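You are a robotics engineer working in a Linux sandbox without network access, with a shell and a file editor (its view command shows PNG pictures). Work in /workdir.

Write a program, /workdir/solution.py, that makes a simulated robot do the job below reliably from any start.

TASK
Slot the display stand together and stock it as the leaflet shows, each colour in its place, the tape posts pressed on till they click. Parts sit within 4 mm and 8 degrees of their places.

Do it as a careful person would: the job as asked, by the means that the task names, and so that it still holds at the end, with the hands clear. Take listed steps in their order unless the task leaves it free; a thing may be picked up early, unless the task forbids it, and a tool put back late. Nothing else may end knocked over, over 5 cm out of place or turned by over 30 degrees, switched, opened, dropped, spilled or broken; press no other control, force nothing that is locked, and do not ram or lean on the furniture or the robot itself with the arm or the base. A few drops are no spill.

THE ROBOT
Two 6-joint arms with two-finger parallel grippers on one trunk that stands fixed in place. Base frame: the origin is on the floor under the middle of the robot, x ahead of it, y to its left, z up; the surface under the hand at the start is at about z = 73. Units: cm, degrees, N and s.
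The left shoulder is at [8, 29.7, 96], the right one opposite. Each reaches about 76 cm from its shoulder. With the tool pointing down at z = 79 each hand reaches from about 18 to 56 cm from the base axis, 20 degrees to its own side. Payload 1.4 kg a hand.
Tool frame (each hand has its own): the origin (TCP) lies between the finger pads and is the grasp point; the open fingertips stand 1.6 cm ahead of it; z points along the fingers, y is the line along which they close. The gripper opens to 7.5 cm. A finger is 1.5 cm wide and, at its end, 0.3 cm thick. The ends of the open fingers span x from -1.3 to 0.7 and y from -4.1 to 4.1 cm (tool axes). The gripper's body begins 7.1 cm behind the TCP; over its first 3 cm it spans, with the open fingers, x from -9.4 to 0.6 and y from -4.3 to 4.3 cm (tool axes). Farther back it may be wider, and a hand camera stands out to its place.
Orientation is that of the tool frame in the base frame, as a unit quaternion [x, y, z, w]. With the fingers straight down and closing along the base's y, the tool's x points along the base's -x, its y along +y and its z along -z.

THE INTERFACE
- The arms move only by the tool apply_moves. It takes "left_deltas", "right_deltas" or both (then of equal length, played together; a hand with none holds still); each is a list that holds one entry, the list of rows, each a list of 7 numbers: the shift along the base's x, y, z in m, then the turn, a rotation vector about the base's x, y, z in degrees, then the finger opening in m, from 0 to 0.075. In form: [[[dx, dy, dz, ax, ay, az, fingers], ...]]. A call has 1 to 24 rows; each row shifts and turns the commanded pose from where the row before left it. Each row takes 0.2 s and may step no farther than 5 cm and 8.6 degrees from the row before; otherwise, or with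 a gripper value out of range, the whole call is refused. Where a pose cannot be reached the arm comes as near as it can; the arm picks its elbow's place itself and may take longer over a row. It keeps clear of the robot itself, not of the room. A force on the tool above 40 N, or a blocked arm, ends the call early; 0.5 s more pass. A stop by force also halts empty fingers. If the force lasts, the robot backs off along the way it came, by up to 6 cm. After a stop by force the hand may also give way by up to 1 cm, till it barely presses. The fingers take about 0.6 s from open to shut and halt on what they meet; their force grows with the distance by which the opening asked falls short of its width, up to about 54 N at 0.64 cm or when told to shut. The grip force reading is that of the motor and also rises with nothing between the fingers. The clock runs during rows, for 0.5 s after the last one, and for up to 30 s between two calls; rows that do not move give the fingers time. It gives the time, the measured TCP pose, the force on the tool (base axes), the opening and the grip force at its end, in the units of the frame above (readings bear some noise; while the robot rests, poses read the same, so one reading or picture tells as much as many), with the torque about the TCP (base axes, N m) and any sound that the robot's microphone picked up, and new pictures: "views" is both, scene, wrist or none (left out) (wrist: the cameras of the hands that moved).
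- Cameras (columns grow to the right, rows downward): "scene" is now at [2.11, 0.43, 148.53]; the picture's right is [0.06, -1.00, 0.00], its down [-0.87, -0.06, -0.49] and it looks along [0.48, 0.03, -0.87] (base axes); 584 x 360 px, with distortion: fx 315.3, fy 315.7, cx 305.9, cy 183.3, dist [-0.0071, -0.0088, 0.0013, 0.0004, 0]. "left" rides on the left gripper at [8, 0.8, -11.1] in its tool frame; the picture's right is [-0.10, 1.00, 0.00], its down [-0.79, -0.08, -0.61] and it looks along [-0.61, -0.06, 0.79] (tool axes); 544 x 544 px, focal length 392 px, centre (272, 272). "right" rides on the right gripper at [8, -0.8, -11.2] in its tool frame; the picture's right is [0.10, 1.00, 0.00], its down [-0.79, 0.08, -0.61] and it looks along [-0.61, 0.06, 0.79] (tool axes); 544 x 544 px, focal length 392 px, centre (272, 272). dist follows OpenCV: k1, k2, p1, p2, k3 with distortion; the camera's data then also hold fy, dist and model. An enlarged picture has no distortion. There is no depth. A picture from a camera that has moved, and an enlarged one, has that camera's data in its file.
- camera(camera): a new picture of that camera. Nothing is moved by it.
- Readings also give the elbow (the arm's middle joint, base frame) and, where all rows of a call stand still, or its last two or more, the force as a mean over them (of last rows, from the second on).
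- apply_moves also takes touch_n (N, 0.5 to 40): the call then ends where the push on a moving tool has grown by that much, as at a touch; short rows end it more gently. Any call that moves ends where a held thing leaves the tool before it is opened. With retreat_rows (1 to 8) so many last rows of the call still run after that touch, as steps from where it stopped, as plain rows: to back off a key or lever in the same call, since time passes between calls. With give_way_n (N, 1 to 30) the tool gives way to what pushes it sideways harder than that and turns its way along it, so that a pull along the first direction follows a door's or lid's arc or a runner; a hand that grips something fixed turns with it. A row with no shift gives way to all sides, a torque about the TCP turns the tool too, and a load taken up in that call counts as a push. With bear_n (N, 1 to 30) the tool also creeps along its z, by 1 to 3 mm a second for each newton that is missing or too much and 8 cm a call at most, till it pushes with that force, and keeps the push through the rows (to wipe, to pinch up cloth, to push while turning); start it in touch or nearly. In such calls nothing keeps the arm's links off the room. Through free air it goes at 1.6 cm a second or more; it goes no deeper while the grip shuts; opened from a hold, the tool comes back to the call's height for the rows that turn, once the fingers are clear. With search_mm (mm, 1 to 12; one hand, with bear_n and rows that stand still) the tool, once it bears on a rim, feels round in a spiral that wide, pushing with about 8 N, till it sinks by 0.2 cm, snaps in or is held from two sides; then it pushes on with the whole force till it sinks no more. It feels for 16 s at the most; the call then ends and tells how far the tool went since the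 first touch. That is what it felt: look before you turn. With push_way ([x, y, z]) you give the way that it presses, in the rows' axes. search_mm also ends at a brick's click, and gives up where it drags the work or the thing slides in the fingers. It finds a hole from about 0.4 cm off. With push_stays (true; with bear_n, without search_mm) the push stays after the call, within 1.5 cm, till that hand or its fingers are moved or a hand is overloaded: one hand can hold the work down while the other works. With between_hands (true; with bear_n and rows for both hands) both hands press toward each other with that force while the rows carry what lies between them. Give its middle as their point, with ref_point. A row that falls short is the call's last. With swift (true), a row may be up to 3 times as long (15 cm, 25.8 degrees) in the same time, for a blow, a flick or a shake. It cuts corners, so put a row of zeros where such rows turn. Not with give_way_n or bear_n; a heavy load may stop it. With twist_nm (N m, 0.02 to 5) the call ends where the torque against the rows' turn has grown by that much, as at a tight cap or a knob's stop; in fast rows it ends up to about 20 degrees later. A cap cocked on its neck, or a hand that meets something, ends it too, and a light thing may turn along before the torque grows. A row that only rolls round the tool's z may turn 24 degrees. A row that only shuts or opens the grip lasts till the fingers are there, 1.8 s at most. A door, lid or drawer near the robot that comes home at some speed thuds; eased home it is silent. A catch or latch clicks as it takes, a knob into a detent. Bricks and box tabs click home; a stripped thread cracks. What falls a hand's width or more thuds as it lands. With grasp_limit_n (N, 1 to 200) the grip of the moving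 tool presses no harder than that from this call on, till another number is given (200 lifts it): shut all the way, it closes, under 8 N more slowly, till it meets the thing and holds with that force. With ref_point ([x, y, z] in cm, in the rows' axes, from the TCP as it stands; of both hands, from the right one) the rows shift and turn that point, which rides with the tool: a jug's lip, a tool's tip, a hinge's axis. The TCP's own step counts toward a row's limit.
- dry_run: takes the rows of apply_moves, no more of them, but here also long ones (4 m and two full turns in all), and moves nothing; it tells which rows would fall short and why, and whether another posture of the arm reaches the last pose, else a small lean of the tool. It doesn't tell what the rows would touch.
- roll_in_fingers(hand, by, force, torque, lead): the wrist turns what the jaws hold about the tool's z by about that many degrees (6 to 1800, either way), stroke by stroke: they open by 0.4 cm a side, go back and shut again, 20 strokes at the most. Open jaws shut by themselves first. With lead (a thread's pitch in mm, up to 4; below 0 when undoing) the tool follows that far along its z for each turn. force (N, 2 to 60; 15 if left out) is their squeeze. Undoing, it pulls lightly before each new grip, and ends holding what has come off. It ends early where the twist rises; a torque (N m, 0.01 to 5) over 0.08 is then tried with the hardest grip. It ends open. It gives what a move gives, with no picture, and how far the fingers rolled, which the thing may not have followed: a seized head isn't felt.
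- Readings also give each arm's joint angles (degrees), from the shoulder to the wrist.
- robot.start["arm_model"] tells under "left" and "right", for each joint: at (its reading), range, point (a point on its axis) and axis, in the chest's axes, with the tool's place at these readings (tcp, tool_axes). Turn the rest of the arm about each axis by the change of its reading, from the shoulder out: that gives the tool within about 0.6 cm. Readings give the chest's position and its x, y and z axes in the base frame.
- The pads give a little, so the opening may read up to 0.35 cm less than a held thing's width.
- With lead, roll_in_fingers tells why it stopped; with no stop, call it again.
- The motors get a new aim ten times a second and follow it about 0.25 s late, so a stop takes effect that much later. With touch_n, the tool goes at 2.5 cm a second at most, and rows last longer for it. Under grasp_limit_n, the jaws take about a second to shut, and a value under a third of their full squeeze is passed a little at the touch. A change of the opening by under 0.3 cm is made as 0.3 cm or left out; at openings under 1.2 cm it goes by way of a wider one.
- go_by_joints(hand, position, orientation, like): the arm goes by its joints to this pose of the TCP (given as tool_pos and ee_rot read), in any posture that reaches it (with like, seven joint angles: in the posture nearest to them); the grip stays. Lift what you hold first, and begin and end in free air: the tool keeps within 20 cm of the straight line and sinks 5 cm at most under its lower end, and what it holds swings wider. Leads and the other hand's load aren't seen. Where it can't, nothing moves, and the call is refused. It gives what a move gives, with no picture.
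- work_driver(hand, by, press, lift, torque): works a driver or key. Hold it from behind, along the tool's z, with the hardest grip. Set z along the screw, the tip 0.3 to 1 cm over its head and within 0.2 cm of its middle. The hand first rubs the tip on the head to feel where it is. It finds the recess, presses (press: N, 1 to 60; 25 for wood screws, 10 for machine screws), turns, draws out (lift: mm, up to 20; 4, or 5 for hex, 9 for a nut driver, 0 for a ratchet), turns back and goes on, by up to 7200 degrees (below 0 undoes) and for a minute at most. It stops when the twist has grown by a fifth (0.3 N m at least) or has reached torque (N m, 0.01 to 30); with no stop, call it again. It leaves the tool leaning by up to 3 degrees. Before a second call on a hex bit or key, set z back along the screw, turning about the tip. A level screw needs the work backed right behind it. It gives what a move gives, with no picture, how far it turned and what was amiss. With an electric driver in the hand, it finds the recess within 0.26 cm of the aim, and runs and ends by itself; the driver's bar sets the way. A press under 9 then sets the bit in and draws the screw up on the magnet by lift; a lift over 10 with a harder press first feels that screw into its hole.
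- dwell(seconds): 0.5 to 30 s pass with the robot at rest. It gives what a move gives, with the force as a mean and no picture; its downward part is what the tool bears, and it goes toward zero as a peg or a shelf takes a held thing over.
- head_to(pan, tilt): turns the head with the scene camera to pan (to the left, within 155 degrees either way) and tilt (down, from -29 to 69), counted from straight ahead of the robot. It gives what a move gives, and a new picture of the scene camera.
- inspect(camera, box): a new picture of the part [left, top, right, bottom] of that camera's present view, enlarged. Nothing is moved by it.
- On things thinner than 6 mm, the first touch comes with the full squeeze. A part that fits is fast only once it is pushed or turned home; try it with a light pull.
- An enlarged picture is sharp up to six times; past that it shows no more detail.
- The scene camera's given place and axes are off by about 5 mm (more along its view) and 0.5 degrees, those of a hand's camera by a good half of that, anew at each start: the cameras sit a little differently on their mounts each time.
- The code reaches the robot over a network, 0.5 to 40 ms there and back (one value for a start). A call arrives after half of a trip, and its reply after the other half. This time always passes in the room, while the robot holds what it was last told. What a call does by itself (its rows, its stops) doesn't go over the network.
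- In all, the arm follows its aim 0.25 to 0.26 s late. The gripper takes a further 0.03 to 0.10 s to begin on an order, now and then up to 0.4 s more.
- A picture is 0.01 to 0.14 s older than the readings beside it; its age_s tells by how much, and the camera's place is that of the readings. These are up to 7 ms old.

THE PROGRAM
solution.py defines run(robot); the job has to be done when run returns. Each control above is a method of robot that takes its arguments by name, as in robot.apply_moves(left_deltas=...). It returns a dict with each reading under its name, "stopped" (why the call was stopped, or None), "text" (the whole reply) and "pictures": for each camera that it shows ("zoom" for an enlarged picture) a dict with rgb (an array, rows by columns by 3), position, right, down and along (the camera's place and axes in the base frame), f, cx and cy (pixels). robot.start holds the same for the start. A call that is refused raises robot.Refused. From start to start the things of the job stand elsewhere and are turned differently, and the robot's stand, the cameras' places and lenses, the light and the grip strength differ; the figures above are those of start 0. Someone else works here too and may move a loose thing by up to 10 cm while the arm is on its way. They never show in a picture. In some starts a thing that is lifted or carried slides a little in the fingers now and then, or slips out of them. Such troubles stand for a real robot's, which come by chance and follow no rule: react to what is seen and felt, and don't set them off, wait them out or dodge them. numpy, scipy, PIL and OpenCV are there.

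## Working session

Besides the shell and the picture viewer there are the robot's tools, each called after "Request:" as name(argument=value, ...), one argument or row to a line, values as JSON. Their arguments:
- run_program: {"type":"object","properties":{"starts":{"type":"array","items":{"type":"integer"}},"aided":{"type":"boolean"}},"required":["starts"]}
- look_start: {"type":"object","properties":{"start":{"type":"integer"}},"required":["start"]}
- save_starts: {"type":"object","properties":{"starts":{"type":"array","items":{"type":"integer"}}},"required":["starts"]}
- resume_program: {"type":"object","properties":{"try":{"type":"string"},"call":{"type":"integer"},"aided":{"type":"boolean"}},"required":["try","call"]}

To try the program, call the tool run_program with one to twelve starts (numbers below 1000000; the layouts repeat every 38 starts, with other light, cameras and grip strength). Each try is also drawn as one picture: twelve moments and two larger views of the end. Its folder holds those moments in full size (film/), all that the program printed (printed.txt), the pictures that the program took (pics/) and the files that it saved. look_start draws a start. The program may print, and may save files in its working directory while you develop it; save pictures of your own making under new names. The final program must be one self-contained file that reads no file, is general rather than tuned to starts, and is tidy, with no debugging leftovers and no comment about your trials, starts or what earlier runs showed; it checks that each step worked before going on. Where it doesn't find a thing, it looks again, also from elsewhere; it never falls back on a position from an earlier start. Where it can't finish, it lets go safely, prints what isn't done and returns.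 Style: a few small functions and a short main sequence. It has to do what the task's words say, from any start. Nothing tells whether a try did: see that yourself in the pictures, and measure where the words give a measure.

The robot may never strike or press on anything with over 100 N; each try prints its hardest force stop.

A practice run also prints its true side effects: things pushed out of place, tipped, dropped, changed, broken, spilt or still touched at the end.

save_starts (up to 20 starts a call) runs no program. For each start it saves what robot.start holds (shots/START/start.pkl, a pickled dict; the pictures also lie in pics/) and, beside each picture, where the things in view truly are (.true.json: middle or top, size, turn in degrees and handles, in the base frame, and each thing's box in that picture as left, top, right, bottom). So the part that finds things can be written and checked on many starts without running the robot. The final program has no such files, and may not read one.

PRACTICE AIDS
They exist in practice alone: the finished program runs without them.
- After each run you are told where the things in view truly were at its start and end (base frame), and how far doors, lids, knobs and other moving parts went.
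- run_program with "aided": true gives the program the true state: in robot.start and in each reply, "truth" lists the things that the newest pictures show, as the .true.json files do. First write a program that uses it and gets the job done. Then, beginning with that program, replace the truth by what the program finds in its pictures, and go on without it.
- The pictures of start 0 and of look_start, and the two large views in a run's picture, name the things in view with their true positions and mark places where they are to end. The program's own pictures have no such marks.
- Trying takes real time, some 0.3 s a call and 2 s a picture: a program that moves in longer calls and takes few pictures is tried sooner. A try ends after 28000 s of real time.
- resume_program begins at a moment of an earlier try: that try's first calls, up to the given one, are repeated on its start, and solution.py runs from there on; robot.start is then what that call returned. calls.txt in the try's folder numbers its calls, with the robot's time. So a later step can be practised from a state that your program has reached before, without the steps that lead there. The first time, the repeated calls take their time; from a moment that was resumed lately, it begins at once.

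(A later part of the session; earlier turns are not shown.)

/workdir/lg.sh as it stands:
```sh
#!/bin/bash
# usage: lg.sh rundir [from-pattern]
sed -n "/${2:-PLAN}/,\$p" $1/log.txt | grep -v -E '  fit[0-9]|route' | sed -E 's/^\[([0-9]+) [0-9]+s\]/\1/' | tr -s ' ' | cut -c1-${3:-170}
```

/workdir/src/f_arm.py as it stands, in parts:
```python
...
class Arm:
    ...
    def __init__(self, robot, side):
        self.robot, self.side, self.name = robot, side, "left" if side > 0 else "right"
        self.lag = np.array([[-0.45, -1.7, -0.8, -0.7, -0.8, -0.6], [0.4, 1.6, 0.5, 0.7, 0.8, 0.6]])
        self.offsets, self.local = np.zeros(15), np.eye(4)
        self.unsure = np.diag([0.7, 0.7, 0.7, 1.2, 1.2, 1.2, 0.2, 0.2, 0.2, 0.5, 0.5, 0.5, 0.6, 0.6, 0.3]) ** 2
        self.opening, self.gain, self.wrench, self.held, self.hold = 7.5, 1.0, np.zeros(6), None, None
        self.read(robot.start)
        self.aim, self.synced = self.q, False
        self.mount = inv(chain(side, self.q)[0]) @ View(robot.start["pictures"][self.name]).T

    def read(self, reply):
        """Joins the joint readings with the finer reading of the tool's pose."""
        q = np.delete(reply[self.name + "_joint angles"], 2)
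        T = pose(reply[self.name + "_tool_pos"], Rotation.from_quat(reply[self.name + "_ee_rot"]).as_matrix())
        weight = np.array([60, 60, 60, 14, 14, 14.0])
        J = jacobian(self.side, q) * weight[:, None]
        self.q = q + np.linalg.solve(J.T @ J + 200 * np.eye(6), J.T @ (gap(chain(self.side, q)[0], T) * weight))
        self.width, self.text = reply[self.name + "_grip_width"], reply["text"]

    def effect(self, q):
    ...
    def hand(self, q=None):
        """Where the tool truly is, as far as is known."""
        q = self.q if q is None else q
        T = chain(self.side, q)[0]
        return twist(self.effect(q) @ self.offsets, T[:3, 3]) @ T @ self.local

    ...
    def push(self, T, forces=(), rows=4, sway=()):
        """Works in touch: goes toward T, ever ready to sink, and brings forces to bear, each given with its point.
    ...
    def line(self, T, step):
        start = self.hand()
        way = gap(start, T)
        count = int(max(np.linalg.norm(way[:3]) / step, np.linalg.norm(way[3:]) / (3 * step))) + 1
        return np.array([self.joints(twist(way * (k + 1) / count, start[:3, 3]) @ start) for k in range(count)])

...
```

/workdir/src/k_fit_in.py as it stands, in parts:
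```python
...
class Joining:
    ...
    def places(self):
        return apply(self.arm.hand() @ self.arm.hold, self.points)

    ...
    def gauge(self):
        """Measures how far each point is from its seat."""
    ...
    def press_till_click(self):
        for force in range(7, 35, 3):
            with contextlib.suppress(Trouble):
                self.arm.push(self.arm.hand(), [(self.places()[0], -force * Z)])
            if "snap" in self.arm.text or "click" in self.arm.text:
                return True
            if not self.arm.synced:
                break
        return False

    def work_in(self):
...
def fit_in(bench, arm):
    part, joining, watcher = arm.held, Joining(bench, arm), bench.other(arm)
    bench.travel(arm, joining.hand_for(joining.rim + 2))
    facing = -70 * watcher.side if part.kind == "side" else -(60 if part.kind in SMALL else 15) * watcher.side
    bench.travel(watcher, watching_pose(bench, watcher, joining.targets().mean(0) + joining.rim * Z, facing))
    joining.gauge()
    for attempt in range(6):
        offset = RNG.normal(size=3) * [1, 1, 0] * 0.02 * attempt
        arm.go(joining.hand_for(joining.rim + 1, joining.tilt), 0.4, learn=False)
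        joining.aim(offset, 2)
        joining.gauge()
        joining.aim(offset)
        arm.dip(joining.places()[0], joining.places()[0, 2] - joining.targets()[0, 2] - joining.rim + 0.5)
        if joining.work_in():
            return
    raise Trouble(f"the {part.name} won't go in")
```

```bash
cd /workdir && cat src/c_fit.py; cat hooks.py; cat solution.py; cat build.py
```

```text
# ---------------------------------------------------------------- shapes and their edges

class Shape:
    """Points along a part's edges, with the two faces that meet there, and the solids that fill it."""

    def __init__(self, colour, spacing):
        self.tint, self.colour, self.spacing = colour, unit(np.array(colour, float)), spacing
        self.rows, self.boxes, self.rounds = np.zeros((0, 4, 3)), [], []

    def edge(self, a, b, face1, face2):
        length = np.linalg.norm(b - a)
        count = max(1, round(length / self.spacing * (1.5 if length < 4 else 1)))
        for share in (np.arange(count) + 0.5) / count:
            self.rows = np.r_[self.rows, [[a + share * (b - a), unit(b - a), face1, face2]]]

    def rim(self, corners, face, hole=False):
        """The border of a flat face, or of a hole in it; the corners run anticlockwise about face."""
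        corners = np.array(corners, float)
        for a, b in zip(corners, np.roll(corners, -1, 0)):
            self.edge(a, b, face, unit(np.cross(b - a, face)) * (-1 if hole else 1))

    def plate(self, corners, across):
        """A flat outline, anticlockwise about across, drawn out by that vector."""
        corners, face = np.array(corners, float), unit(across)
        self.rim(corners + across, face)
        self.rim(corners[::-1], -face)
        for a, b, c in zip(np.roll(corners, 1, 0), corners, np.roll(corners, -1, 0)):
            if np.cross(b - a, c - b) @ face > 0.7 * np.linalg.norm(b - a) * np.linalg.norm(c - b):
                self.edge(b, b + across, unit(np.cross(b - a, face)), unit(np.cross(c - b, face)))

    def block(self, half_x, half_y, low, high):
        self.plate(square(0, 0, half_x, half_y, low), Z * (high - low))
        self.boxes.append([(-half_x, -half_y, low), (half_x, half_y, high)])

    def lathe(self, x, profile):
        """A turned form round an upright axis; the profile's (radius, z) run with the solid on their left."""
        profile = np.array(profile, float)
        faces = unit(np.diff(profile, axis=0)[:, ::-1] * [1, -1])
        for (radius, z), face1, face2 in zip(profile[1:], faces, faces[1:]):
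            for angle in np.linspace(0, 360, max(12, round(11 * radius / self.spacing)), endpoint=False):
                plane = np.array([rot(Z, angle) @ X, Z])
                row = [x * X + (radius, z) @ plane, np.cross(Z, plane[0]), face1 @ plane, face2 @ plane]
                self.rows = np.r_[self.rows, [row]]
        self.rounds += [(x, 0, a[0], a[1], b[1]) for a, b in zip(profile, profile[1:]) if a[0] == b[0] and a[1] < b[1]]

    def seen_from(self, eye):
        """Edge points turned to the eye: place, direction, the way into the part, and whether both sides show it."""
        point, along, face1, face2 = self.rows.transpose(1, 0, 2)
        ray = unit(eye - point)
        shows1, shows2 = (face1 * ray).sum(1), (face2 * ray).sum(1)
        rows = np.c_[point, along, np.where((shows1 > shows2)[:, None], -face2, -face1),
                     np.minimum(shows1, shows2) > 0, face1 + face2][np.maximum(shows1, shows2) > 0.06]
        for x, y, radius, low, high in self.rounds:
            to = eye[:2] - [x, y]
            spread = np.degrees(np.arccos(min(1, radius / np.linalg.norm(to))))
            for out in (rot(Z, s * spread) @ unit(np.r_[to, 0]) for s in (-1, 1)):
                for z in np.linspace(low + 0.15, high - 0.15, round(2 * (high - low) / self.spacing) + 1):
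                    rows = np.r_[rows, [np.r_[[x, y, z] + radius * out, Z, -out, 0, out]]]
        return rows

    def hides(self, eye, points):
        ray, hidden = points - eye, np.zeros(len(points), bool)
        ray = np.where(abs(ray) < 1e-9, 1e-9, ray)
        for low, high in self.boxes:
            a, b = (low - eye) / ray, (high - eye) / ray
            hidden |= np.minimum(a, b).max(1).clip(0) < np.maximum(a, b).min(1).clip(max=1)
        for x, y, radius, low, high in self.rounds:
            off, flat = eye[:2] - [x, y], (ray[:, :2] ** 2).sum(1)
            mid = -(ray[:, :2] @ off) / flat
            half = np.sqrt(np.maximum(mid ** 2 - (off @ off - radius ** 2) / flat, 0))
            a, b = (low - eye[2]) / ray[:, 2], (high - eye[2]) / ray[:, 2]
            hidden |= np.maximum(mid - half, np.minimum(a, b)).clip(0) < np.minimum(mid + half, np.maximum(a, b)).clip(max=1)
        return hidden


def square(x, y, half_x, half_y, z):
    return [(x - half_x, y - half_y, z), (x + half_x, y - half_y, z), (x + half_x, y + half_y, z), (x - half_x, y + half_y, z)]


# ---------------------------------------------------------------- pictures and fitting

class View:
    """A picture with its camera: T holds the camera's right, down and along axes and its place."""

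    def __init__(self, picture, gain=1.0):
        self.f, self.centre = picture["f"], np.array([picture["cx"], picture["cy"]]) - 0.5
        self.rgb = (picture["rgb"] * gain).astype(np.float32)
        if "dist" in picture:
            lens = np.array([[self.f, 0, self.centre[0]], [0, picture["fy"], self.centre[1]], [0, 0, 1]])
            plain = np.array([[self.f, 0, self.centre[0]], [0, self.f, self.centre[1]], [0, 0, 1]])
            self.rgb = cv2.undistort(self.rgb, lens, picture["dist"], None, plain)
        axes = np.array([picture[k] for k in ("right", "down", "along")]).T
        self.T = pose(picture["position"], Rotation.from_matrix(axes).as_matrix())
        self.smooth = cv2.GaussianBlur(self.rgb, (0, 0), 0.8)
        self.free = np.zeros(self.rgb.shape[:2], np.uint8)
        self.free[3:-3, 3:-3] = 1

    def pixels(self, points):
        local = apply(inv(self.T), points)
        return self.centre + self.f * local[..., :2] / np.maximum(local[..., 2:], 0.5)

    def on_level(self, pixel, z):
        """The point at height z that shows at this pixel."""
        ray = self.T[:3, :3] @ np.r_[(np.asarray(pixel) - self.centre) / self.f, 1]
        return self.T[:3, 3] + ray * (z - self.T[2, 3]) / ray[2]

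    def sample(self, image, pixels):
        pixels = pixels.astype(np.float32)
        return cv2.remap(image, pixels[..., 0], pixels[..., 1], cv2.INTER_LINEAR)

    def cover(self, points, margin):
        """Leave out the part of the picture that a convex solid with these corners hides."""
        hull = cv2.convexHull(self.pixels(points).clip(-4000, 4000).astype(np.int32))
        cv2.fillConvexPoly(self.free, hull, 0)
        cv2.polylines(self.free, [hull], True, 0, 2 * margin)


def visible_edges(view, bodies, others):
    """The bodies' edge points that should show in the view, in base axes, with their colours and bodies' numbers."""
    eye, found = view.T[:3, 3], []
    for number, (shape, T) in enumerate(bodies):
        rows = shape.seen_from(apply(inv(T), eye))
        R = T[:3, :3].T
        found.append(np.c_[apply(T, rows[:, :3]), rows[:, 3:6] @ R, rows[:, 6:9] @ R, rows[:, 9],
                           rows[:, 10:] @ R, np.tile([*shape.colour, number], (len(rows), 1))])
    rows = np.concatenate(found)
    rows = rows[apply(inv(view.T), rows[:, :3])[:, 2] > 3]
    if len(rows):
        rows = rows[view.sample(view.free, view.pixels(rows[None, :, :3]))[0] > 0]
    for shape, T in list(bodies) + list(others):
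        rows = rows[~shape.hides(apply(inv(T), eye), apply(inv(T), rows[:, :3] + 0.06 * rows[:, 10:13]))]
    return rows


def edge_normals(view, rows):
    """Each edge point's pixel, the ways along and across the edge, and the pixels across for a cm along each axis."""
    point = rows[:, :3]
    at = view.pixels(point)
    along = unit(view.pixels(point + 0.01 * rows[:, 3:6]) - at)
    across = along[:, ::-1] * [1, -1]
    across *= np.where(((view.pixels(point + 0.01 * rows[:, 6:9]) - at) * across).sum(1) < 0, -1, 1)[:, None]
    push = np.stack([((view.pixels(point + 0.01 * axis) - at) * across).sum(1) * 100 for axis in (X, Y, Z)], 1)
    return at, along, across, push


def edge_search(view, rows, reach):
    """Looks across each expected edge. Gives, for each pixel of the way, the worth and the offset of an edge there."""
    at, along, across, _ = edge_normals(view, rows)
    steps = np.arange(-reach - 3, reach + 4)
    line = at[:, None] + steps[:, None] * across[:, None]
    left, mid, right = (view.sample(view.smooth, line + s * along[:, None]) for s in (-1.5, 0, 1.5))
    colour = (left + mid + right) / 3
    change = np.linalg.norm(colour[:, 2:] - colour[:, :-2], axis=2)
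    before, peak, after = change[:, 1:-3], change[:, 2:-2], change[:, 3:-1]
    askew = np.linalg.norm(left - right, axis=2)[:, 3:-3] / 1.5
    contrast = peak / (np.linalg.norm(colour[:, 3:-3], axis=2) + 40)
    worth = ((peak > before) & (peak >= after)) * contrast ** 2 / (contrast ** 2 + 0.05 ** 2)
    worth *= np.exp(-(askew / (0.55 * peak + 1e-6)) ** 2) * (peak > 4)
    alike = np.exp(-(1 - (unit(colour) * rows[:, None, 13:16]).sum(2)) / 0.018)
    worth *= 0.2 + 0.8 * alike[:, 6:] * np.where(rows[:, 9:10] > 0, np.sqrt(alike[:, :-6]), 1)
    worth *= view.sample(view.free, line[:, 3:-3])
    offset = steps[3:-3] + 0.5 * (before - after) / np.minimum(before - 2 * peak + after, -1e-6)
    return worth.astype(np.float32), np.where(worth > 0, offset, 0).astype(np.float32)


def settle(slope, worth, offset, guesses, widths, start):
    """Draws each guess to the edges near it, with a narrowing window. Gives guesses, scores and information."""
    reach, index = worth.shape[1] // 2, np.arange(len(slope))
    share = min(1, 12 * max(slope.shape[1], 5) / len(slope))
    for width in widths:
        kernel = np.exp(-0.5 * (np.arange(-int(3 * width), int(3 * width) + 1) / width) ** 2)[None].astype(np.float32)
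        mass, moment = (cv2.filter2D(a, -1, kernel, borderType=cv2.BORDER_CONSTANT) for a in (worth, worth * offset))
        for _ in range(3):
            column = np.rint(guesses @ slope.T + reach).astype(int).clip(0, 2 * reach)
            near = mass[index, column].clip(0)
            weight = near / (near + 0.3) * share / (0.4 * width) ** 2
            facts = (weight[:, None] * slope.T) @ slope + np.eye(slope.shape[1])
            pull = (weight * moment[index, column] / (near + 1e-6)) @ slope - start
            guesses = np.linalg.solve(facts, pull[..., None])[..., 0]
    return guesses, near.clip(max=1).sum(1) * share - 0.35 * ((guesses + start) ** 2).sum(1), facts


def best_guess(slope, worth, offset, start):
    """Tries many poses within the doubt and keeps the one that meets the most edges."""
    reach = worth.shape[1] // 2
    width = max(2.0, reach / 12)
    spread = cv2.GaussianBlur(worth, (6 * int(width) + 1, 1), width).clip(max=0.4 / width)
    guesses = RNG.normal(size=(2500, slope.shape[1])) * RNG.uniform(0.3, 1.4, (2500, 1)) - start
    some = RNG.permutation(len(slope))[:300]
    column = np.rint(guesses @ slope[some].T + reach).astype(int).clip(0, 2 * reach)
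    guesses = np.r_[guesses[np.argsort(-spread[some, column].sum(1))[:50]], [0 * start]]
    guesses, scores, _ = settle(slope, worth, offset, guesses, np.geomspace(1.3 * width, 1.3, 4), start)
    return guesses[scores.argmax()]


class Play:
    """A way in which things may lie otherwise than thought: doubt holds a twist about pivot for each sigma."""

    def __init__(self, pivot, doubt, motion=np.eye(4)):
        self.pivot, self.doubt, self.spread = pivot, doubt, doubt @ doubt.T
        self.state = np.linalg.lstsq(doubt, gap(pose(pivot), motion @ pose(pivot)), rcond=None)[0]

    def motion(self):
        return twist(self.doubt @ self.state, self.pivot)

    def slope(self, points, push):
        return np.c_[push, np.radians(np.cross(points - self.pivot, push))] @ self.doubt


def moved(T, plays):
    for play in plays:
        T = play.motion() @ T
    return T


class Fit:
    """Sets the plays so that the bodies, as (shape, pose, plays), lie on the views, as (view, pose, plays)."""

    def __init__(self, views, bodies, plays, others=()):
        self.views, self.bodies, self.plays, self.others = views, bodies, plays, others
        self.hits, self.owners = np.zeros(0, bool), np.zeros(0, int)
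        for first in (True, False):
            for play in plays:
                self.search(play, first)
        for reach, widths in ((10, (2.0, 1.2)), (6, (1.0,)), (6, (1.0,))):
            self.refine(reach, widths)

    def expected(self):
        """For each view, the edges that should show in it, and the pixels by which each play moves them."""
        bodies = [(shape, moved(T, plays)) for shape, T, plays in self.bodies]
        for view, T, camera in self.views:
            view.T = moved(T, camera)
            rows = visible_edges(view, bodies, self.others)
            if len(rows) > 3:
                push, owner = edge_normals(view, rows)[3], rows[:, -1].astype(int)
                signs = [np.array([(play in plays) - (play in camera) for _, _, plays in self.bodies]) for play in self.plays]
                yield view, rows, [play.slope(rows[:, :3], push) * sign[owner, None] for play, sign in zip(self.plays, signs)]

    def search(self, play, first):
        """Searches one play widely; the first time by those edges only that the later plays move less."""
        number, seen = self.plays.index(play), []
        for view, rows, slopes in self.expected():
            sizes = [np.linalg.norm(slope, axis=1) for slope in slopes[number:None if first else number + 1]]
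            use = sizes[0] > 0.8 * np.max(sizes, 0)
            if use.any():
                seen.append((view, rows[use], slopes[number][use]))
        if sum(len(rows) for _, rows, _ in seen) >= 12:
            slope = np.concatenate([slope for _, _, slope in seen])
            reach = int(np.clip(np.percentile(np.linalg.norm(slope, axis=1), 85) * (3 if first else 1.5), 10, 110))
            worth, offset = map(np.concatenate, zip(*(edge_search(view, rows, reach) for view, rows, _ in seen)))
            play.state = play.state + best_guess(slope, worth, offset, play.state)

    def refine(self, reach, widths):
        found = [(np.hstack(slopes), *edge_search(view, rows, reach), rows[:, -1]) for view, rows, slopes in self.expected()]
        if found:
            slope, worth, offset, self.owners = map(np.concatenate, zip(*found))
            state = np.concatenate([play.state for play in self.plays])
            step, _, facts = settle(slope, worth, offset, 0 * state[None], widths, state)
            self.hits = (worth * (abs(offset - (slope @ step[0])[:, None]) < 1.3)).max(1) > 0.25
            ends, spread = np.cumsum([len(play.state) for play in self.plays]), np.linalg.inv(facts[0])
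            for play, end in zip(self.plays, ends):
                own = slice(end - len(play.state), end)
                play.state, play.spread = play.state + step[0, own], play.doubt @ spread[own, own] @ play.doubt.T

    def match(self, *numbers):
        """The share of the expected edges that were found, of these bodies or of all."""
        hits = self.hits[np.isin(self.owners, numbers)] if numbers else self.hits
        return hits.sum() / max(len(hits), 20)


def locate(views, bodies, pivot, doubt, others=()):
    """Lays bodies that move as one on the views. Gives their play and how well they match."""
    play = Play(pivot, doubt)
    fit = Fit([(view, view.T, []) for view in views], [(shape, T, [play]) for shape, T in bodies], [play], others)
    return play, fit.match()


def doubt(shift, turn):
    """Independent doubts about a pose: cm along and degrees about the base axes."""
    sigma = np.r_[np.ones(3) * shift, np.ones(3) * turn]
    return np.diag(sigma)[:, sigma > 0]
# development hooks: log + overlay pictures (never part of the final program)
exec(compile(open('/workdir/dev.py').read(),'dev','exec'))
import os,traceback
os.makedirs('fit',exist_ok=True)
TEXT=open('text.txt','w');LOGF=open('log.txt','w');NFIT=[0];T0=time.time();CALLS=[0];SAVE=[True];LAST={}
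def log(*a): print(f'[{CALLS[0]} {time.time()-T0:.0f}s]',*a,file=LOGF,flush=True)
class Spy:
    def __init__(s,r): s.r=r;s.start=r.start;s.Refused=r.Refused
    def __getattr__(s,n):
        def f(**k):
            CALLS[0]+=1;r=getattr(s.r,n)(**k);LAST['r']=r
            print(CALLS[0],n,{a:(np.array(b).round(4).tolist() if 'deltas' in a else b) for a,b in k.items()},'\n',r['text'],file=TEXT,flush=True)
            if r.get('truth'): LAST['truth']=r['truth']
            if r.get('stopped'): log('STOP',n,r['stopped'])
            for l in r['text'].split('\n'):
                if any(w in l for w in('sound','heard','click','thud')): log('SOUND',l)
            return r
        return f
_Fit=Fit
class Fit(_Fit):
    def __init__(s,views,bodies,plays,others=()):
        t=time.time();_Fit.__init__(s,views,bodies,plays,others);who=sys._getframe(1).f_code.co_name
        if who=='locate': who=sys._getframe(2).f_code.co_name
        if who=='find': return
        NFIT[0]+=1;LAST['fit']=NFIT[0],s
        log(f'  fit{NFIT[0]} {who} {time.time()-t:.1f}s m={s.match():.2f} m0={s.match(0):.2f} n={len(s.hits)}',*[p.doubt@p.state for p in plays])
        if SAVE[0] and views:
            ims=[draw(v,[(a,moved(T,p)) for a,T,p in bodies],others) for v,_,_ in views]
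            if len(ims)>2: ims=sorted(ims,key=lambda i:-(i==(0,255,255)).all(2).sum())[:2]
            Image.fromarray(np.hstack(ims)).save(f'fit/{NFIT[0]:03d}.jpg',quality=88)
        if who=='gauge' and os.path.exists('/workdir/KEEP'):
            j=sys._getframe(1).f_locals['self']
            pickle.dump(([{k:(x.clip(0,255).astype(np.uint8) if k=='rgb' else x) for k,x in v.__dict__.items() if k!='smooth'} for v,_,_ in views],j.part.name,moved(*bodies[0][1:]),{p.name:p.T for p in j.bench.placed()}),open(f'fit/{NFIT[0]:03d}.pkl','wb'))
def traced(owner,name,show=lambda *a,**k:''):
    f=getattr(owner,name) if not isinstance(owner,dict) else owner[name]
    def g(*a,**k):
        log('>',name,*[getattr(x,'name','') for x in a if hasattr(x,'name')])
        try: r=f(*a,**k)
        except Trouble as e: log('!',name,'Trouble',e);raise
        t=show(r,*a,**k)
        if t!='': log('<',name,t)
        return r
    if isinstance(owner,dict): owner[name]=g
    else: setattr(owner,name,g)
traced(Arm,'find_fingertips',lambda r,a:(r,a.mount[:3,3]))
_route=route
def route(arm,goal,room):
    t=time.time();w,s=_route(arm,goal,room);log('  route',arm.name,[chain(arm.side,q)[0][:3,3].round(0).tolist() for q in w],f'short {s:.1f} {time.time()-t:.1f}s');return w,s
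def showg(r,j):
    P=j.arm.hand()@j.arm.hold;return f"#{LAST['fit'][0]} m{LAST['fit'][1].match():.2f} {r.round(2).tolist()} rot {gap(j.bench.base.T@j.part.seat,P)[3:]} "+' '.join(f"{h.name}{gap(j.bench.base.T@h.seat,h.T)[[1,3]]}" for h in set(j.hosts) if h.kind!='base')
def quiet(owner,name,show):
    f=getattr(owner,name)
    def g(*a,**k):
        n=CALLS[0];r=f(*a,**k);log('<',name,CALLS[0]-n,show(r,*a,**k));return r
    setattr(owner,name,g)
quiet(Joining,'gauge',showg)
quiet(Joining,'aim',lambda r,j,*a:(j.places()-j.targets()).round(2).tolist())
quiet(Joining,'bear_down',lambda r,j,e,f:f'F={f:.1f} '+str((j.places()-j.targets()).round(2).tolist()))
for n in('pick','fit_in','let_go'): traced(globals(),n)
def checkpoint(b):
    st=dict(parts={p.name:(p.T,p.seated) for p in b.kit+[b.rack]},arms=[{k:(v.name if k=='held' and v else v) for k,v in a.__dict__.items() if k!='robot'} for a in b.arms],
            bench={k:v for k,v in b.__dict__.items() if k not in('robot','kit','base','header','rack','left','right','arms','eye')},eye=b.eye.__dict__)
    pickle.dump(st,open(f'ck{CALLS[0]}.pkl','wb'));log('CHECKPOINT',CALLS[0])
def restore(robot,path):
    st=pickle.load(open(path,'rb'));b=Bench.__new__(Bench);b.robot=robot;b.kit=make_kit();b.base,b.header=b.kit[0],b.kit[-1]
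    b.rack=Part("rack", block_shape((105, 120, 112), 9, 7.5, 0, 3), 180);b.__dict__.update(st['bench']);b.eye=View.__new__(View);b.eye.__dict__.update(st['eye'])
    for p in b.kit+[b.rack]: p.T,p.seated=st['parts'][p.name]
    b.arms=[]
    for d in st['arms']:
        a=Arm.__new__(Arm);a.__dict__.update(d);a.robot=robot;a.held={p.name:p for p in b.kit}.get(a.held);b.arms.append(a)
    b.left,b.right=b.arms;CALLS[0]=int(path.split('ck')[-1][:-4]);return b
exec(compile(open('/workdir/hooks.py').read(),'hooks','exec'))
def run(robot):
    if os.path.exists('/workdir/RESUME'): b=restore(Spy(robot),open('/workdir/RESUME').read().strip())
    else:
        b=Bench(Spy(robot));log('survey',b.survey())
        for a in b.arms: log('cal',b.calibrate(a),a.offsets,a.mount[:3,3])
    b.park(b.left)
    for part in b.kit[1:]:
        if part.seated: continue
        checkpoint(b)
        S=b.base.T@part.seat
        plan=Plan(b.arms,part,part.T,S,b.room(),Room(b.bodies([part])+[(part.shape,S)],b.clutter));a=plan.arm
        log('PLAN',part.name,a.name,plan.worth,np.degrees(np.arccos(-plan.grasp[2,2])))
        pick(b,part,plan);log('width',a.width)
        fit_in(b,a);b.park(b.other(a));let_go(b,a);part.seated=True
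    checkpoint(b)
import glob
def source(): return '\n\n'.join(open(f).read() for f in sorted(glob.glob('/workdir/src/*.py')))
if __name__=='__main__': open('/workdir/solution.py','w').write(source())
```

```bash
cd /workdir && grep -n -B12 -A8 'heard' runs/035_start22/text.txt | cut -c1-220 | head -60; for r in 031 032 033 034; do echo == $r; ./lg.sh runs/${r}_start22 | grep -A14 'fit_in' | tail -22; done
```

```text
711-right_tool_pos: [50.2, -1.11, 88.24]
712-right_ee_rot: [-0.257, 0.915, 0.081, 0.3]
713-right_wrist_force: [-1.0, -0.4, 5.3]
714-right_moment: [-0.1, 0.01, 0.01]
715-right_grip_width: 2.62
716-right_finger_force: 56.0
717-right_joint angles: [33.5, 37.1, 0.0, 82.4, 24.3, 91.6, 1.6]
718-right_elbow: [20.9, -20.11, 117.09]
719-right joints allow a turn about the tool's z of: [120.0, -120.0]
720-chest position: [-0.01, 0.01, 95.99]
721-chest axes: [[1.0, 0.0, 0.0001], [0.0, 1.0, 0.0], [-0.0001, 0.0, 1.0]]
722-head pan, tilt: [0.0, 56.1]
723:heard: snap
724-382 inspect {'camera': 'left', 'box': [174, 0, 416, 242]} 
725- 2.25 times; it has an f, cx and cy of its own
726-383 inspect {'camera': 'right', 'box': [83, 0, 485, 401]} 
727- 1.35 times; it has an f, cx and cy of its own
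728-384 apply_moves {'right_deltas': [[[-0.0053, -0.0024, -0.0044, -0.5128, 1.2963, 0.2124, 0.0], [-0.0046, -0.003, -0.0063, -0.7914, 1.2371, 0.0091, 0.0], [-0.0047, -0.003, -0.0061, -0.7912, 1.2372, 0.0086, 0.0], [-0.00
729- clock: 663.5
730-left_tool_pos: [43.62, 9.52, 99.17]
731-left_ee_rot: [0.446, 0.804, -0.206, 0.335]
== 031
230 < aim 2 [[0.22, -0.07, 1.5], [0.1, -0.1, 1.91]]
232 < gauge 2 #4 m0.86 [[0.03, -0.11, 1.57], [0.15, -0.05, 1.9]] rot [-1.03 0. 0.4 ] left side[ 0.01 -0.22] right side[-0.01 0.11]
239 < aim 7 [[0.13, 0.0, 1.43], [0.1, 0.07, 1.83]]
242 < gauge 2 #5 m0.82 [[-0.04, 0.01, 0.64], [-0.06, 0.05, 0.91]] rot [-0.8 0.8 0.18] left side[-0.01 -0.63] right side[-0.01 -0.33]
243 < bear_down 1 F=0.0 [[0.06, 0.13, -0.22], [0.1, 0.17, 0.09]]
245 < gauge 2 #6 m0.85 [[-0.03, -0.01, -0.02], [0.01, 0.04, -0.01]] rot [-0.08 0.25 0.03] left side[ 0.04 -0.2 ] right side[-0.04 -0.25]
248 > let_go left
251 CHECKPOINT 251
251 PLAN left post left 0.48100403434237915 35.0
251 > pick left post
260 width 2.62
260 > fit_in left
266 < gauge 2 #9 m0.84 [[-0.04, -0.2, 3.1]] rot [ 0.22 0.65 -0.09] yellow shelf[0.01 0.03]
269 < aim 2 [[0.05, 0.12, 1.45]]
271 < gauge 2 #10 m0.86 [[-0.01, 0.21, 1.38]] rot [ 0.12 0.46 -0.15] yellow shelf[0.02 0.02]
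276 < aim 5 [[0.09, 0.01, 1.42]]
279 < gauge 2 #11 m0.87 [[-0.04, 0.03, 0.58]] rot [ 0.05 0.56 -0.12] yellow shelf[0.06 0. ]
280 < bear_down 1 F=0.0 [[-0.05, -0.09, -0.04]]
282 < gauge 2 #12 m0.85 [[0.04, 0.01, 0.09]] rot [-0.19 0.32 -0.33] yellow shelf[-0.12 -0.02]
285 SOUND heard: snap
286 STOP apply_moves stopped in row 5 (left hand): the arm was blocked; the commanded pose is now the measured one
286 ! fit_in Trouble stopped in row 5 (left hand): the arm was blocked; the commanded pose is now the measured one
== 032
275 < gauge 2 #4 m0.91 [[-0.05, 0.09, 1.36]] rot [ 0.9 -0.35 -0.19] yellow shelf[ 0.02 -0.04]
278 < aim 3 [[0.09, -0.01, 1.4]]
281 < gauge 2 #5 m0.90 [[-0.08, 0.04, 0.29]] rot [0.53 1.27 0.12] yellow shelf[0.08 0.01]
282 < bear_down 1 F=0.0 [[-0.03, -0.33, -0.09]]
284 < gauge 2 #6 m0.83 [[-0.1, -0.18, 0.08]] rot [-1.74 -0.03 -0.38] yellow shelf[-0.5 0.36]
287 SOUND heard: snap
289 > let_go left
292 CHECKPOINT 292
292 PLAN middle post left 0.46999199826201155 35.0
292 > pick middle post
301 width 2.6
301 > fit_in left
307 < gauge 2 #9 m0.88 [[0.32, -0.76, 2.66]] rot [ 1.74 1.64 -0.63] yellow shelf[-0.02 0.13]
310 < aim 2 [[0.05, 0.09, 1.32]]
312 < gauge 2 #10 m0.89 [[0.01, 0.16, 1.4]] rot [ 0.18 -0.06 0.11] yellow shelf[-0.01 -0.04]
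323 < aim 11 [[0.09, -0.06, 1.37]]
326 < gauge 2 #11 m0.89 [[-0.1, 0.06, 0.61]] rot [ 0.92 0.52 -0.1 ] yellow shelf[ 0.02 -0.04]
327 < bear_down 1 F=0.0 [[0.01, -0.27, -0.03]]
329 < gauge 2 #12 m0.87 [[0.01, 0.04, 0.1]] rot [-0.35 -0.6 -0.94] yellow shelf[-0.49 -0.02]
334 STOP apply_moves stopped in row 5 (left hand): the arm was blocked; the commanded pose is now the measured one
334 SOUND heard: snap
334 ! fit_in Trouble stopped in row 5 (left hand): the arm was blocked; the commanded pose is now the measured one
== 033
306 > fit_in left
312 < gauge 2 #3 m0.82 [[-0.1, -0.79, 2.58]] rot [ 2.24 1.03 -0.64] yellow shelf[-0.25 0.11]
315 < aim 2 [[0.18, -0.04, 1.49]]
317 < gauge 2 #4 m0.80 [[0.13, 0.0, 1.56]] rot [0.73 0.1 0.11] yellow shelf[-0.13 0.1 ]
326 < aim 9 [[0.09, -0.06, 1.5]]
329 < gauge 2 #5 m0.89 [[-0.05, 0.03, 0.69]] rot [ 0.37 1.35 -0.38] yellow shelf[ 0.03 -0.07]
330 < bear_down 1 F=0.0 [[0.02, -0.36, 0.07]]
332 < gauge 2 #6 m0.84 [[-0.01, 0.04, 0.1]] rot [-0.85 0.41 -0.81] yellow shelf[-0.42 0.13]
336 SOUND heard: snap
338 > let_go left
341 CHECKPOINT 341
341 PLAN right post right 0.4589807841373814 35.0
341 > pick right post
356 width 2.6
356 > fit_in right
362 < gauge 2 #9 m0.79 [[-0.3, -0.04, 2.9]] rot [1.23 0.27 0.48] yellow shelf[ 0. -0.05]
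365 < aim 2 [[0.05, 0.03, 1.36]]
367 < gauge 2 #10 m0.84 [[-0.04, -0.04, 1.31]] rot [-2.43 3.97 0.2 ] yellow shelf[-0. -0.02]
371 < aim 4 [[0.08, 0.05, 1.4]]
374 < gauge 2 #11 m0.84 [[0.05, 0.01, 0.91]] rot [-0.82 0.14 0.37] yellow shelf[0.05 0.03]
375 < bear_down 1 F=0.0 [[0.18, 0.68, 0.83]]
377 ! fit_in Trouble can't see the right post over the stand
== 034
```

```bash
cd /workdir && python3 - <<'E'
import re
s=open('src/f_arm.py').read()
s=s.replace('''        self.width, self.text = reply[self.name + "_grip_width"], reply["text"]
''','''        self.width = reply[self.name + "_grip_width"]
        self.clicked |= any(line.startswith("heard") and ("snap" in line or "click" in line) for line in reply["text"].split("\\n"))
''')
s=s.replace('''        self.read(robot.start)
''','''        self.clicked = False
        self.read(robot.start)
''')
open('src/f_arm.py','w').write(s)
s=open('src/k_fit_in.py').read()
s=s.replace('''        for force in range(7, 35, 3):
            with contextlib.suppress(Trouble):
                self.arm.push(self.arm.hand(), [(self.places()[0], -force * Z)])
            if "snap" in self.arm.text or "click" in self.arm.text:
                return True
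            if not self.arm.synced:
                break
        return False
''','''        for _ in range(3):
            with contextlib.suppress(Trouble):
                for force in range(7, 35, 3):
                    if not self.arm.clicked:
                        self.arm.push(self.arm.hand(), [(self.places()[0], -force * Z)])
        return self.arm.clicked
''')
s=s.replace('''    joining.gauge()
    for attempt in range(6):''','''    joining.gauge()
    arm.clicked = False
    for attempt in range(6):''')
open('src/k_fit_in.py','w').write(s)
s=open('hooks.py').read()
s=s.replace("a.robot=robot;","a.robot=robot;a.clicked=False;")
open('hooks.py','w').write(s)
E
cat RESUME
```

```text
/workdir/runs/033_start22/ck341.pkl
```

Request:
resume_program(
  try="033_start22",
  call=341,
)

```text
start 22: the program crashed; ended at 1375 s after 460 calls; force stops 0; side effects: fs sign is still touched; picture: runs/036_start22/film.png
truly, at the start (base frame, cm): stand base middle [46.5, 4.5, 73.9], turned -90.0 degrees; stepped side middle [55.7, 32.4, 83.5], turned -96.0 degrees; stepped side middle [55.2, 27.4, 83.5], turned -96.0 degrees; header sign middle [54.2, 22.5, 76.4], turned -6.0 degrees; stand shelf middle [46.2, -21.0, 73.5], turned 0.0 degrees; stand shelf middle [46.0, -28.7, 73.5], turned -4.0 degrees; stand shelf middle [44.9, -13.0, 74.0], turned 2.0 degrees; washi tape roll middle [29.4, -18.5, 73.7], turned 8.0 degrees; flower stamp middle [28.7, 5.8, 74.2], turned -146.0 degrees; washi tape roll middle [25.7, -33.5, 73.7], turned -145.0 degrees; flower stamp middle [25.9, 32.2, 74.2], turned 21.0 degrees; washi tape roll middle [23.4, -8.3, 73.7], turned 138.0 degrees; flower stamp middle [27.9, 24.8, 74.2], turned 130.0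 degrees; glitter jar middle [32.3, 18.3, 74.9], turned -28.0 degrees; glitter jar middle [35.2, 23.4, 74.9], turned 103.0 degrees; glitter jar middle [30.5, -1.7, 74.9], turned -176.0 degrees
truly, at the end (base frame, cm): stand base middle [46.5, 4.5, 73.9], turned -90.0 degrees; stepped side middle [47.1, 14.0, 83.5], turned -90.0 degrees; stepped side middle [47.1, -5.0, 83.5], turned -90.0 degrees; header sign middle [53.9, 22.6, 80.1], turned -5.0 degrees; stand shelf middle [40.6, 4.5, 78.0], turned 90.0 degrees; stand shelf middle [45.8, 4.5, 81.5], turned 90.0 degrees; stand shelf middle [51.2, 4.5, 85.5], turned -90.0 degrees; washi tape roll middle [51.2, 10.1, 86.2], turned 53.0 degrees; flower stamp middle [40.6, 10.1, 79.1], turned -90.0 degrees; washi tape roll middle [51.2, 4.5, 86.2], turned -70.0 degrees; flower stamp middle [40.6, 4.5, 79.1], turned -90.0 degrees; washi tape roll middle [51.2, -1.1, 86.2], turned -178.0 degrees; flower stamp middle [40.6, -1.1, 79.1], turned 179.0 degrees; glitter jar middle [45.8, 11.1, 83.3], turned -88.0 degrees; glitter jar middle [45.8, 6.8, 83.3], turned -1.0 degrees; glitter jar middle [45.9, 2.4, 83.3], turned 153.0 degrees
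Traceback (most recent call last):
  File "solution.py", line 15, in run
    fit_in(b,a);b.park(b.other(a));let_go(b,a);part.seated=True
    ~~~~~~^^^^^
  File "hooks", line 38, in g
  File "/workdir/src/k_fit_in.py", line 151, in fit_in
    bench.travel(arm, joining.hand_for(joining.rim + 2))
    ~~~~~~~~~~~~^^^^^^^^^^^^^^^^^^^^^^^^^^^^^^^^^^^^^^^^
  File "/workdir/src/h_bench.py", line 107, in travel
    way, shortfall = route(arm, arm.joints(T), self.room_for(arm, without))
                                ~~~~~~~~~~^^^
  File "/workdir/src/f_arm.py", line 66, in joints
    raise Trouble("out of reach")
<run_path>.Trouble: out of reach
```

```bash
cd /workdir && ./lg.sh runs/036_start22 PLAN 130 | grep -v -E '> (pick|fit_in|let_go)|CHECK'
```

```text
344 PLAN right post right 0.4618034960878683 35.0
354 width 2.62
360 < gauge 2 #3 m0.91 [[0.0, -0.64, 2.64]] rot [-0.34 0.11 0.16] yellow shelf[-0.02 0.1 ]
363 < aim 2 [[0.04, 0.07, 1.44]]
365 < gauge 2 #4 m0.91 [[-0.05, 0.14, 1.38]] rot [-0.44 -0.14 0.19] yellow shelf[-0.02 0.1 ]
373 < aim 8 [[0.01, 0.04, 1.42]]
376 < gauge 2 #5 m0.91 [[-0.08, -0.02, 0.85]] rot [-0.11 0.78 -0.04] yellow shelf[-0.02 0.09]
377 < bear_down 1 F=0.0 [[-0.01, 0.08, 0.04]]
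379 < gauge 2 #6 m0.90 [[0.04, -0.0, 0.12]] rot [0.06 0.5 0.02] yellow shelf[0.07 0.12]
383 SOUND heard: snap
388 PLAN teal roll left 0.3324555004534939 35.0
405 width 3.99
411 < gauge 2 #9 m0.89 [[0.41, -0.33, 4.88]] rot [-0.43 -0.18 -0.68] left post[ 0. -0.03]
413 < aim 1 [[0.06, -0.02, 3.16]]
415 < gauge 2 #10 m0.87 [[-0.18, 0.0, 2.94]] rot [ 0.27 0.25 -0.49] left post[-0.01 -0.06]
420 < aim 5 [[0.05, -0.02, 3.28]]
423 < gauge 2 #11 m0.87 [[-0.09, 0.06, 2.31]] rot [ 0.71 1.17 -0.21] left post[ 0.01 -0.05]
424 < bear_down 1 F=0.0 [[-0.3, 0.13, 0.12]]
426 < gauge 2 #12 m0.90 [[-0.12, 0.02, 0.16]] rot [ 1.05 2.01 -0.23] left post[ 0.14 -0.04]
431 PLAN pink roll left 0.2541879725831192 50.0
443 width 3.99
449 < gauge 2 #15 m0.90 [[-0.16, 0.33, 3.87]] rot [0.37 0.74 0.06] middle post[ 0.03 -0.04]
452 < aim 2 [[0.15, 0.02, 3.24]]
454 < gauge 2 #16 m0.90 [[0.07, 0.03, 3.18]] rot [ 0.22 -0.06 0.06] middle post[ 0.03 -0.08]
459 < aim 5 [[0.06, 0.0, 3.16]]
462 < gauge 2 #17 m0.90 [[-0.05, 0.05, 2.21]] rot [0.77 1.29 0.02] middle post[ 0.12 -0.08]
463 < bear_down 1 F=0.0 [[-0.22, 0.07, 0.22]]
465 < gauge 2 #18 m0.90 [[-0.08, -0.0, 0.32]] rot [0.97 1.19 0.18] middle post[ 0.18 -0.04]
466 < bear_down 1 F=0.0 [[-0.02, -0.04, -0.01]]
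468 < gauge 2 #19 m0.91 [[-0.02, 0.01, 0.03]] rot [0.7 1.01 0.2 ] middle post[ 0.13 -0.07]
473 PLAN purple roll left 0.3145928321101604 40.00000000000001
486 width 3.97
492 < gauge 2 #22 m0.89 [[-0.12, -0.16, 4.81]] rot [-0.2 0.14 -0.59] right post[0.03 0.02]
495 < aim 2 [[0.02, -0.03, 3.24]]
497 < gauge 2 #23 m0.89 [[-0.04, 0.05, 3.13]] rot [0.08 0.4 0.16] right post[0.03 0.05]
500 < aim 3 [[0.05, -0.03, 3.42]]
503 < gauge 2 #24 m0.89 [[-0.08, 0.01, 2.41]] rot [0.38 1.01 0.02] right post[0.05 0.1 ]
504 < bear_down 1 F=0.0 [[-0.12, 0.15, 0.63]]
506 < gauge 2 #25 m0.89 [[-0.09, 0.0, 0.67]] rot [0.87 1.58 0.1 ] right post[0.09 0.02]
507 < bear_down 1 F=0.0 [[-0.06, -0.18, -0.01]]
509 < gauge 2 #26 m0.90 [[-0.08, 0.03, 0.03]] rot [ 0.58 1.6 -0.16] right post[-0.07 0.02]
514 PLAN red jar left 0.5379232701229131 10.000000000000012
523 width 2.67
529 < gauge 2 #29 m0.93 [[-0.04, -0.05, 2.88]] rot [-0.39 1.02 -0.26] pink shelf[0.01 0.03]
531 < aim 1 [[0.15, -0.07, 1.22]]
533 < gauge 2 #30 m0.91 [[0.1, -0.24, 1.23]] rot [-0.17 -0.23 0.04] pink shelf[0.02 0.06]
534 < aim 1 [[0.07, -0.04, 0.85]]
537 < gauge 2 #31 m0.93 [[-0.08, 0.01, 0.23]] rot [ 0.1 1.5 -0.07] pink shelf[0.02 0.06]
538 < bear_down 1 F=0.0 [[-0.11, 0.01, -0.01]]
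540 < gauge 2 #32 m0.94 [[-0.09, 0.0, 0.02]] rot [ 0.08 1.9 -0.03] pink shelf[0.03 0.09]
545 PLAN gold jar left 0.5216586430962353 14.999999999999996
557 width 2.67
563 < gauge 2 #35 m0.92 [[-0.21, 0.2, 2.75]] rot [0.24 0.75 0.18] pink shelf[-0. 0.01]
566 < aim 2 [[0.11, -0.09, 0.96]]
568 < gauge 2 #36 m0.91 [[0.02, -0.22, 1.04]] rot [ 0.61 0.13 -0.19] pink shelf[0.04 0.03]
572 < aim 4 [[0.05, -0.03, 0.96]]
575 < gauge 2 #37 m0.92 [[0.06, -0.02, 0.95]] rot [-0.08 0.48 0.01] pink shelf[0.01 0.04]
576 < bear_down 1 F=0.0 [[-0.1, 0.01, 0.54]]
578 < gauge 2 #38 m0.91 [[-0.1, 0.06, 0.55]] rot [-0.34 1.03 0.02] pink shelf[-0.03 0.02]
579 < bear_down 1 F=0.0 [[-0.13, 0.09, 0.48]]
581 < gauge 2 #39 m0.92 [[-0.11, 0.05, 0.48]] rot [-0.34 1.01 0.07] pink shelf[-0.01 0.04]
583 < bear_down 2 F=1.4 [[-0.18, 0.1, 0.27]]
585 < gauge 2 #40 m0.91 [[-0.13, 0.01, 0.24]] rot [-0.52 1.56 0.1 ] pink shelf[0.07 0.06]
590 PLAN green jar left 0.5126347047764602 10.000000000000012
601 width 2.67
607 < gauge 2 #43 m0.93 [[0.11, 0.06, 2.48]] rot [ 1.66 -0.51 0.17] pink shelf[ 0.02 -0.02]
610 < aim 2 [[0.12, -0.07, 0.78]]
612 < gauge 2 #44 m0.92 [[0.21, 0.12, 0.72]] rot [0.66 0.26 0.73] pink shelf[-0.02 -0.06]
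619 < aim 7 [[0.16, -0.17, 1.41]]
622 < gauge 2 #45 m0.92 [[0.16, -0.2, 1.11]] rot [-0.53 -0.21 -0.05] pink shelf[-0.03 -0.07]
623 < bear_down 1 F=0.0 [[-0.02, 0.0, 0.12]]
625 < gauge 2 #46 m0.93 [[-0.03, 0.17, 0.15]] rot [ 1.7 -0.12 -0.07] pink shelf[-0.05 -0.06]
630 PLAN blue jar right 0.5277819989820516 10.000000000000012
646 width 2.67
652 < gauge 2 #49 m0.86 [[0.08, -0.07, 2.7]] rot [ 0.83 0.46 -0.09] pink shelf[0.04 0.1 ]
655 < aim 2 [[0.13, 0.06, 1.08]]
657 < gauge 2 #50 m0.90 [[0.06, 0.22, 1.03]] rot [ 0.45 -0.17 0.39] pink shelf[0.03 0.05]
658 < aim 1 [[0.18, 0.1, 1.18]]
661 < gauge 2 #51 m0.91 [[-0.11, 0.01, 0.08]] rot [-0.2 1.76 0.12] pink shelf[-0.09 0.13]
662 < bear_down 1 F=0.0 [[-0.11, 0.05, -0.01]]
664 < gauge 2 #52 m0.92 [[-0.13, -0.0, 0.07]] rot [-0.26 2.64 -0.1 ] pink shelf[0.01 0.05]
669 PLAN orange stamp left 0.4815288309693528 19.999999999999993
681 width 2.9
687 < gauge 2 #55 m0.94 [[0.52, 0.03, 2.93]] rot [ 0.7 -0.93 1.28] white shelf[-0.03 0.13]
690 < aim 2 [[0.22, -0.14, 1.05]]
692 < gauge 2 #56 m0.95 [[0.08, -0.04, 0.91]] rot [-0.39 0.42 -0.76] white shelf[-0.02 0.09]
698 < aim 6 [[0.13, -0.11, 1.03]]
701 < gauge 2 #57 m0.96 [[-0.08, 0.0, 0.43]] rot [-0.03 0.68 -0.28] white shelf[-0.02 0.06]
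702 < bear_down 1 F=0.0 [[-0.05, 0.01, -0.04]]
704 < gauge 2 #58 m0.94 [[-0.07, 0.0, 0.05]] rot [-0.08 3.07 0.38] white shelf[-0.03 0.1 ]
709 PLAN black stamp right 0.155590566963722 54.99999999999999
726 width 2.88
733 < gauge 2 #62 m0.91 [[0.31, -0.41, 1.68]] rot [-1.44 1.17 0.92] white shelf[ 0. -0.03]
736 < aim 2 [[0.03, 0.14, 0.98]]
738 < gauge 2 #63 m0.88 [[0.03, 0.11, 0.99]] rot [ 0.16 -1.62 0.62] white shelf[ 0.02 -0.01]
741 < aim 3 [[0.11, 0.18, 1.1]]
744 < gauge 2 #64 m0.92 [[-0.07, -0.01, 0.29]] rot [-1.25 2.16 0.54] white shelf[-0. -0.25]
745 < bear_down 1 F=0.0 [[-0.07, 0.13, 0.05]]
747 < gauge 2 #65 m0.94 [[0.01, 0.05, 0.16]] rot [-0.62 0.96 0.57] white shelf[ 0.05 -0.06]
752 PLAN teal stamp left 0.03976701950249702 14.999999999999996
765 width 2.9
771 < gauge 2 #68 m0.89 [[0.18, 0.37, 3.08]] rot [ 1.2 -0.38 1. ] white shelf[ 0.05 -0.09]
774 < aim 2 [[0.22, -0.04, 1.15]]
776 < gauge 2 #69 m0.92 [[0.18, -0.03, 1.1]] rot [ 0.54 -0.44 -0. ] white shelf[ 0.04 -0.08]
779 < aim 3 [[0.06, -0.11, 0.94]]
782 < gauge 2 #70 m0.93 [[-0.06, 0.05, 0.44]] rot [ 0.54 0.85 -0.02] white shelf[ 0.04 -0.11]
783 < bear_down 1 F=0.0 [[-0.05, 0.03, -0.05]]
785 < gauge 2 #71 m0.92 [[-0.06, 0.02, 0.07]] rot [-0.07 3.3 -0.17] white shelf[ 0.04 -0.1 ]
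790 PLAN header left -0.33940509462748836 54.99999999999999
801 width 0.5
801 ! fit_in Trouble out of reach
```

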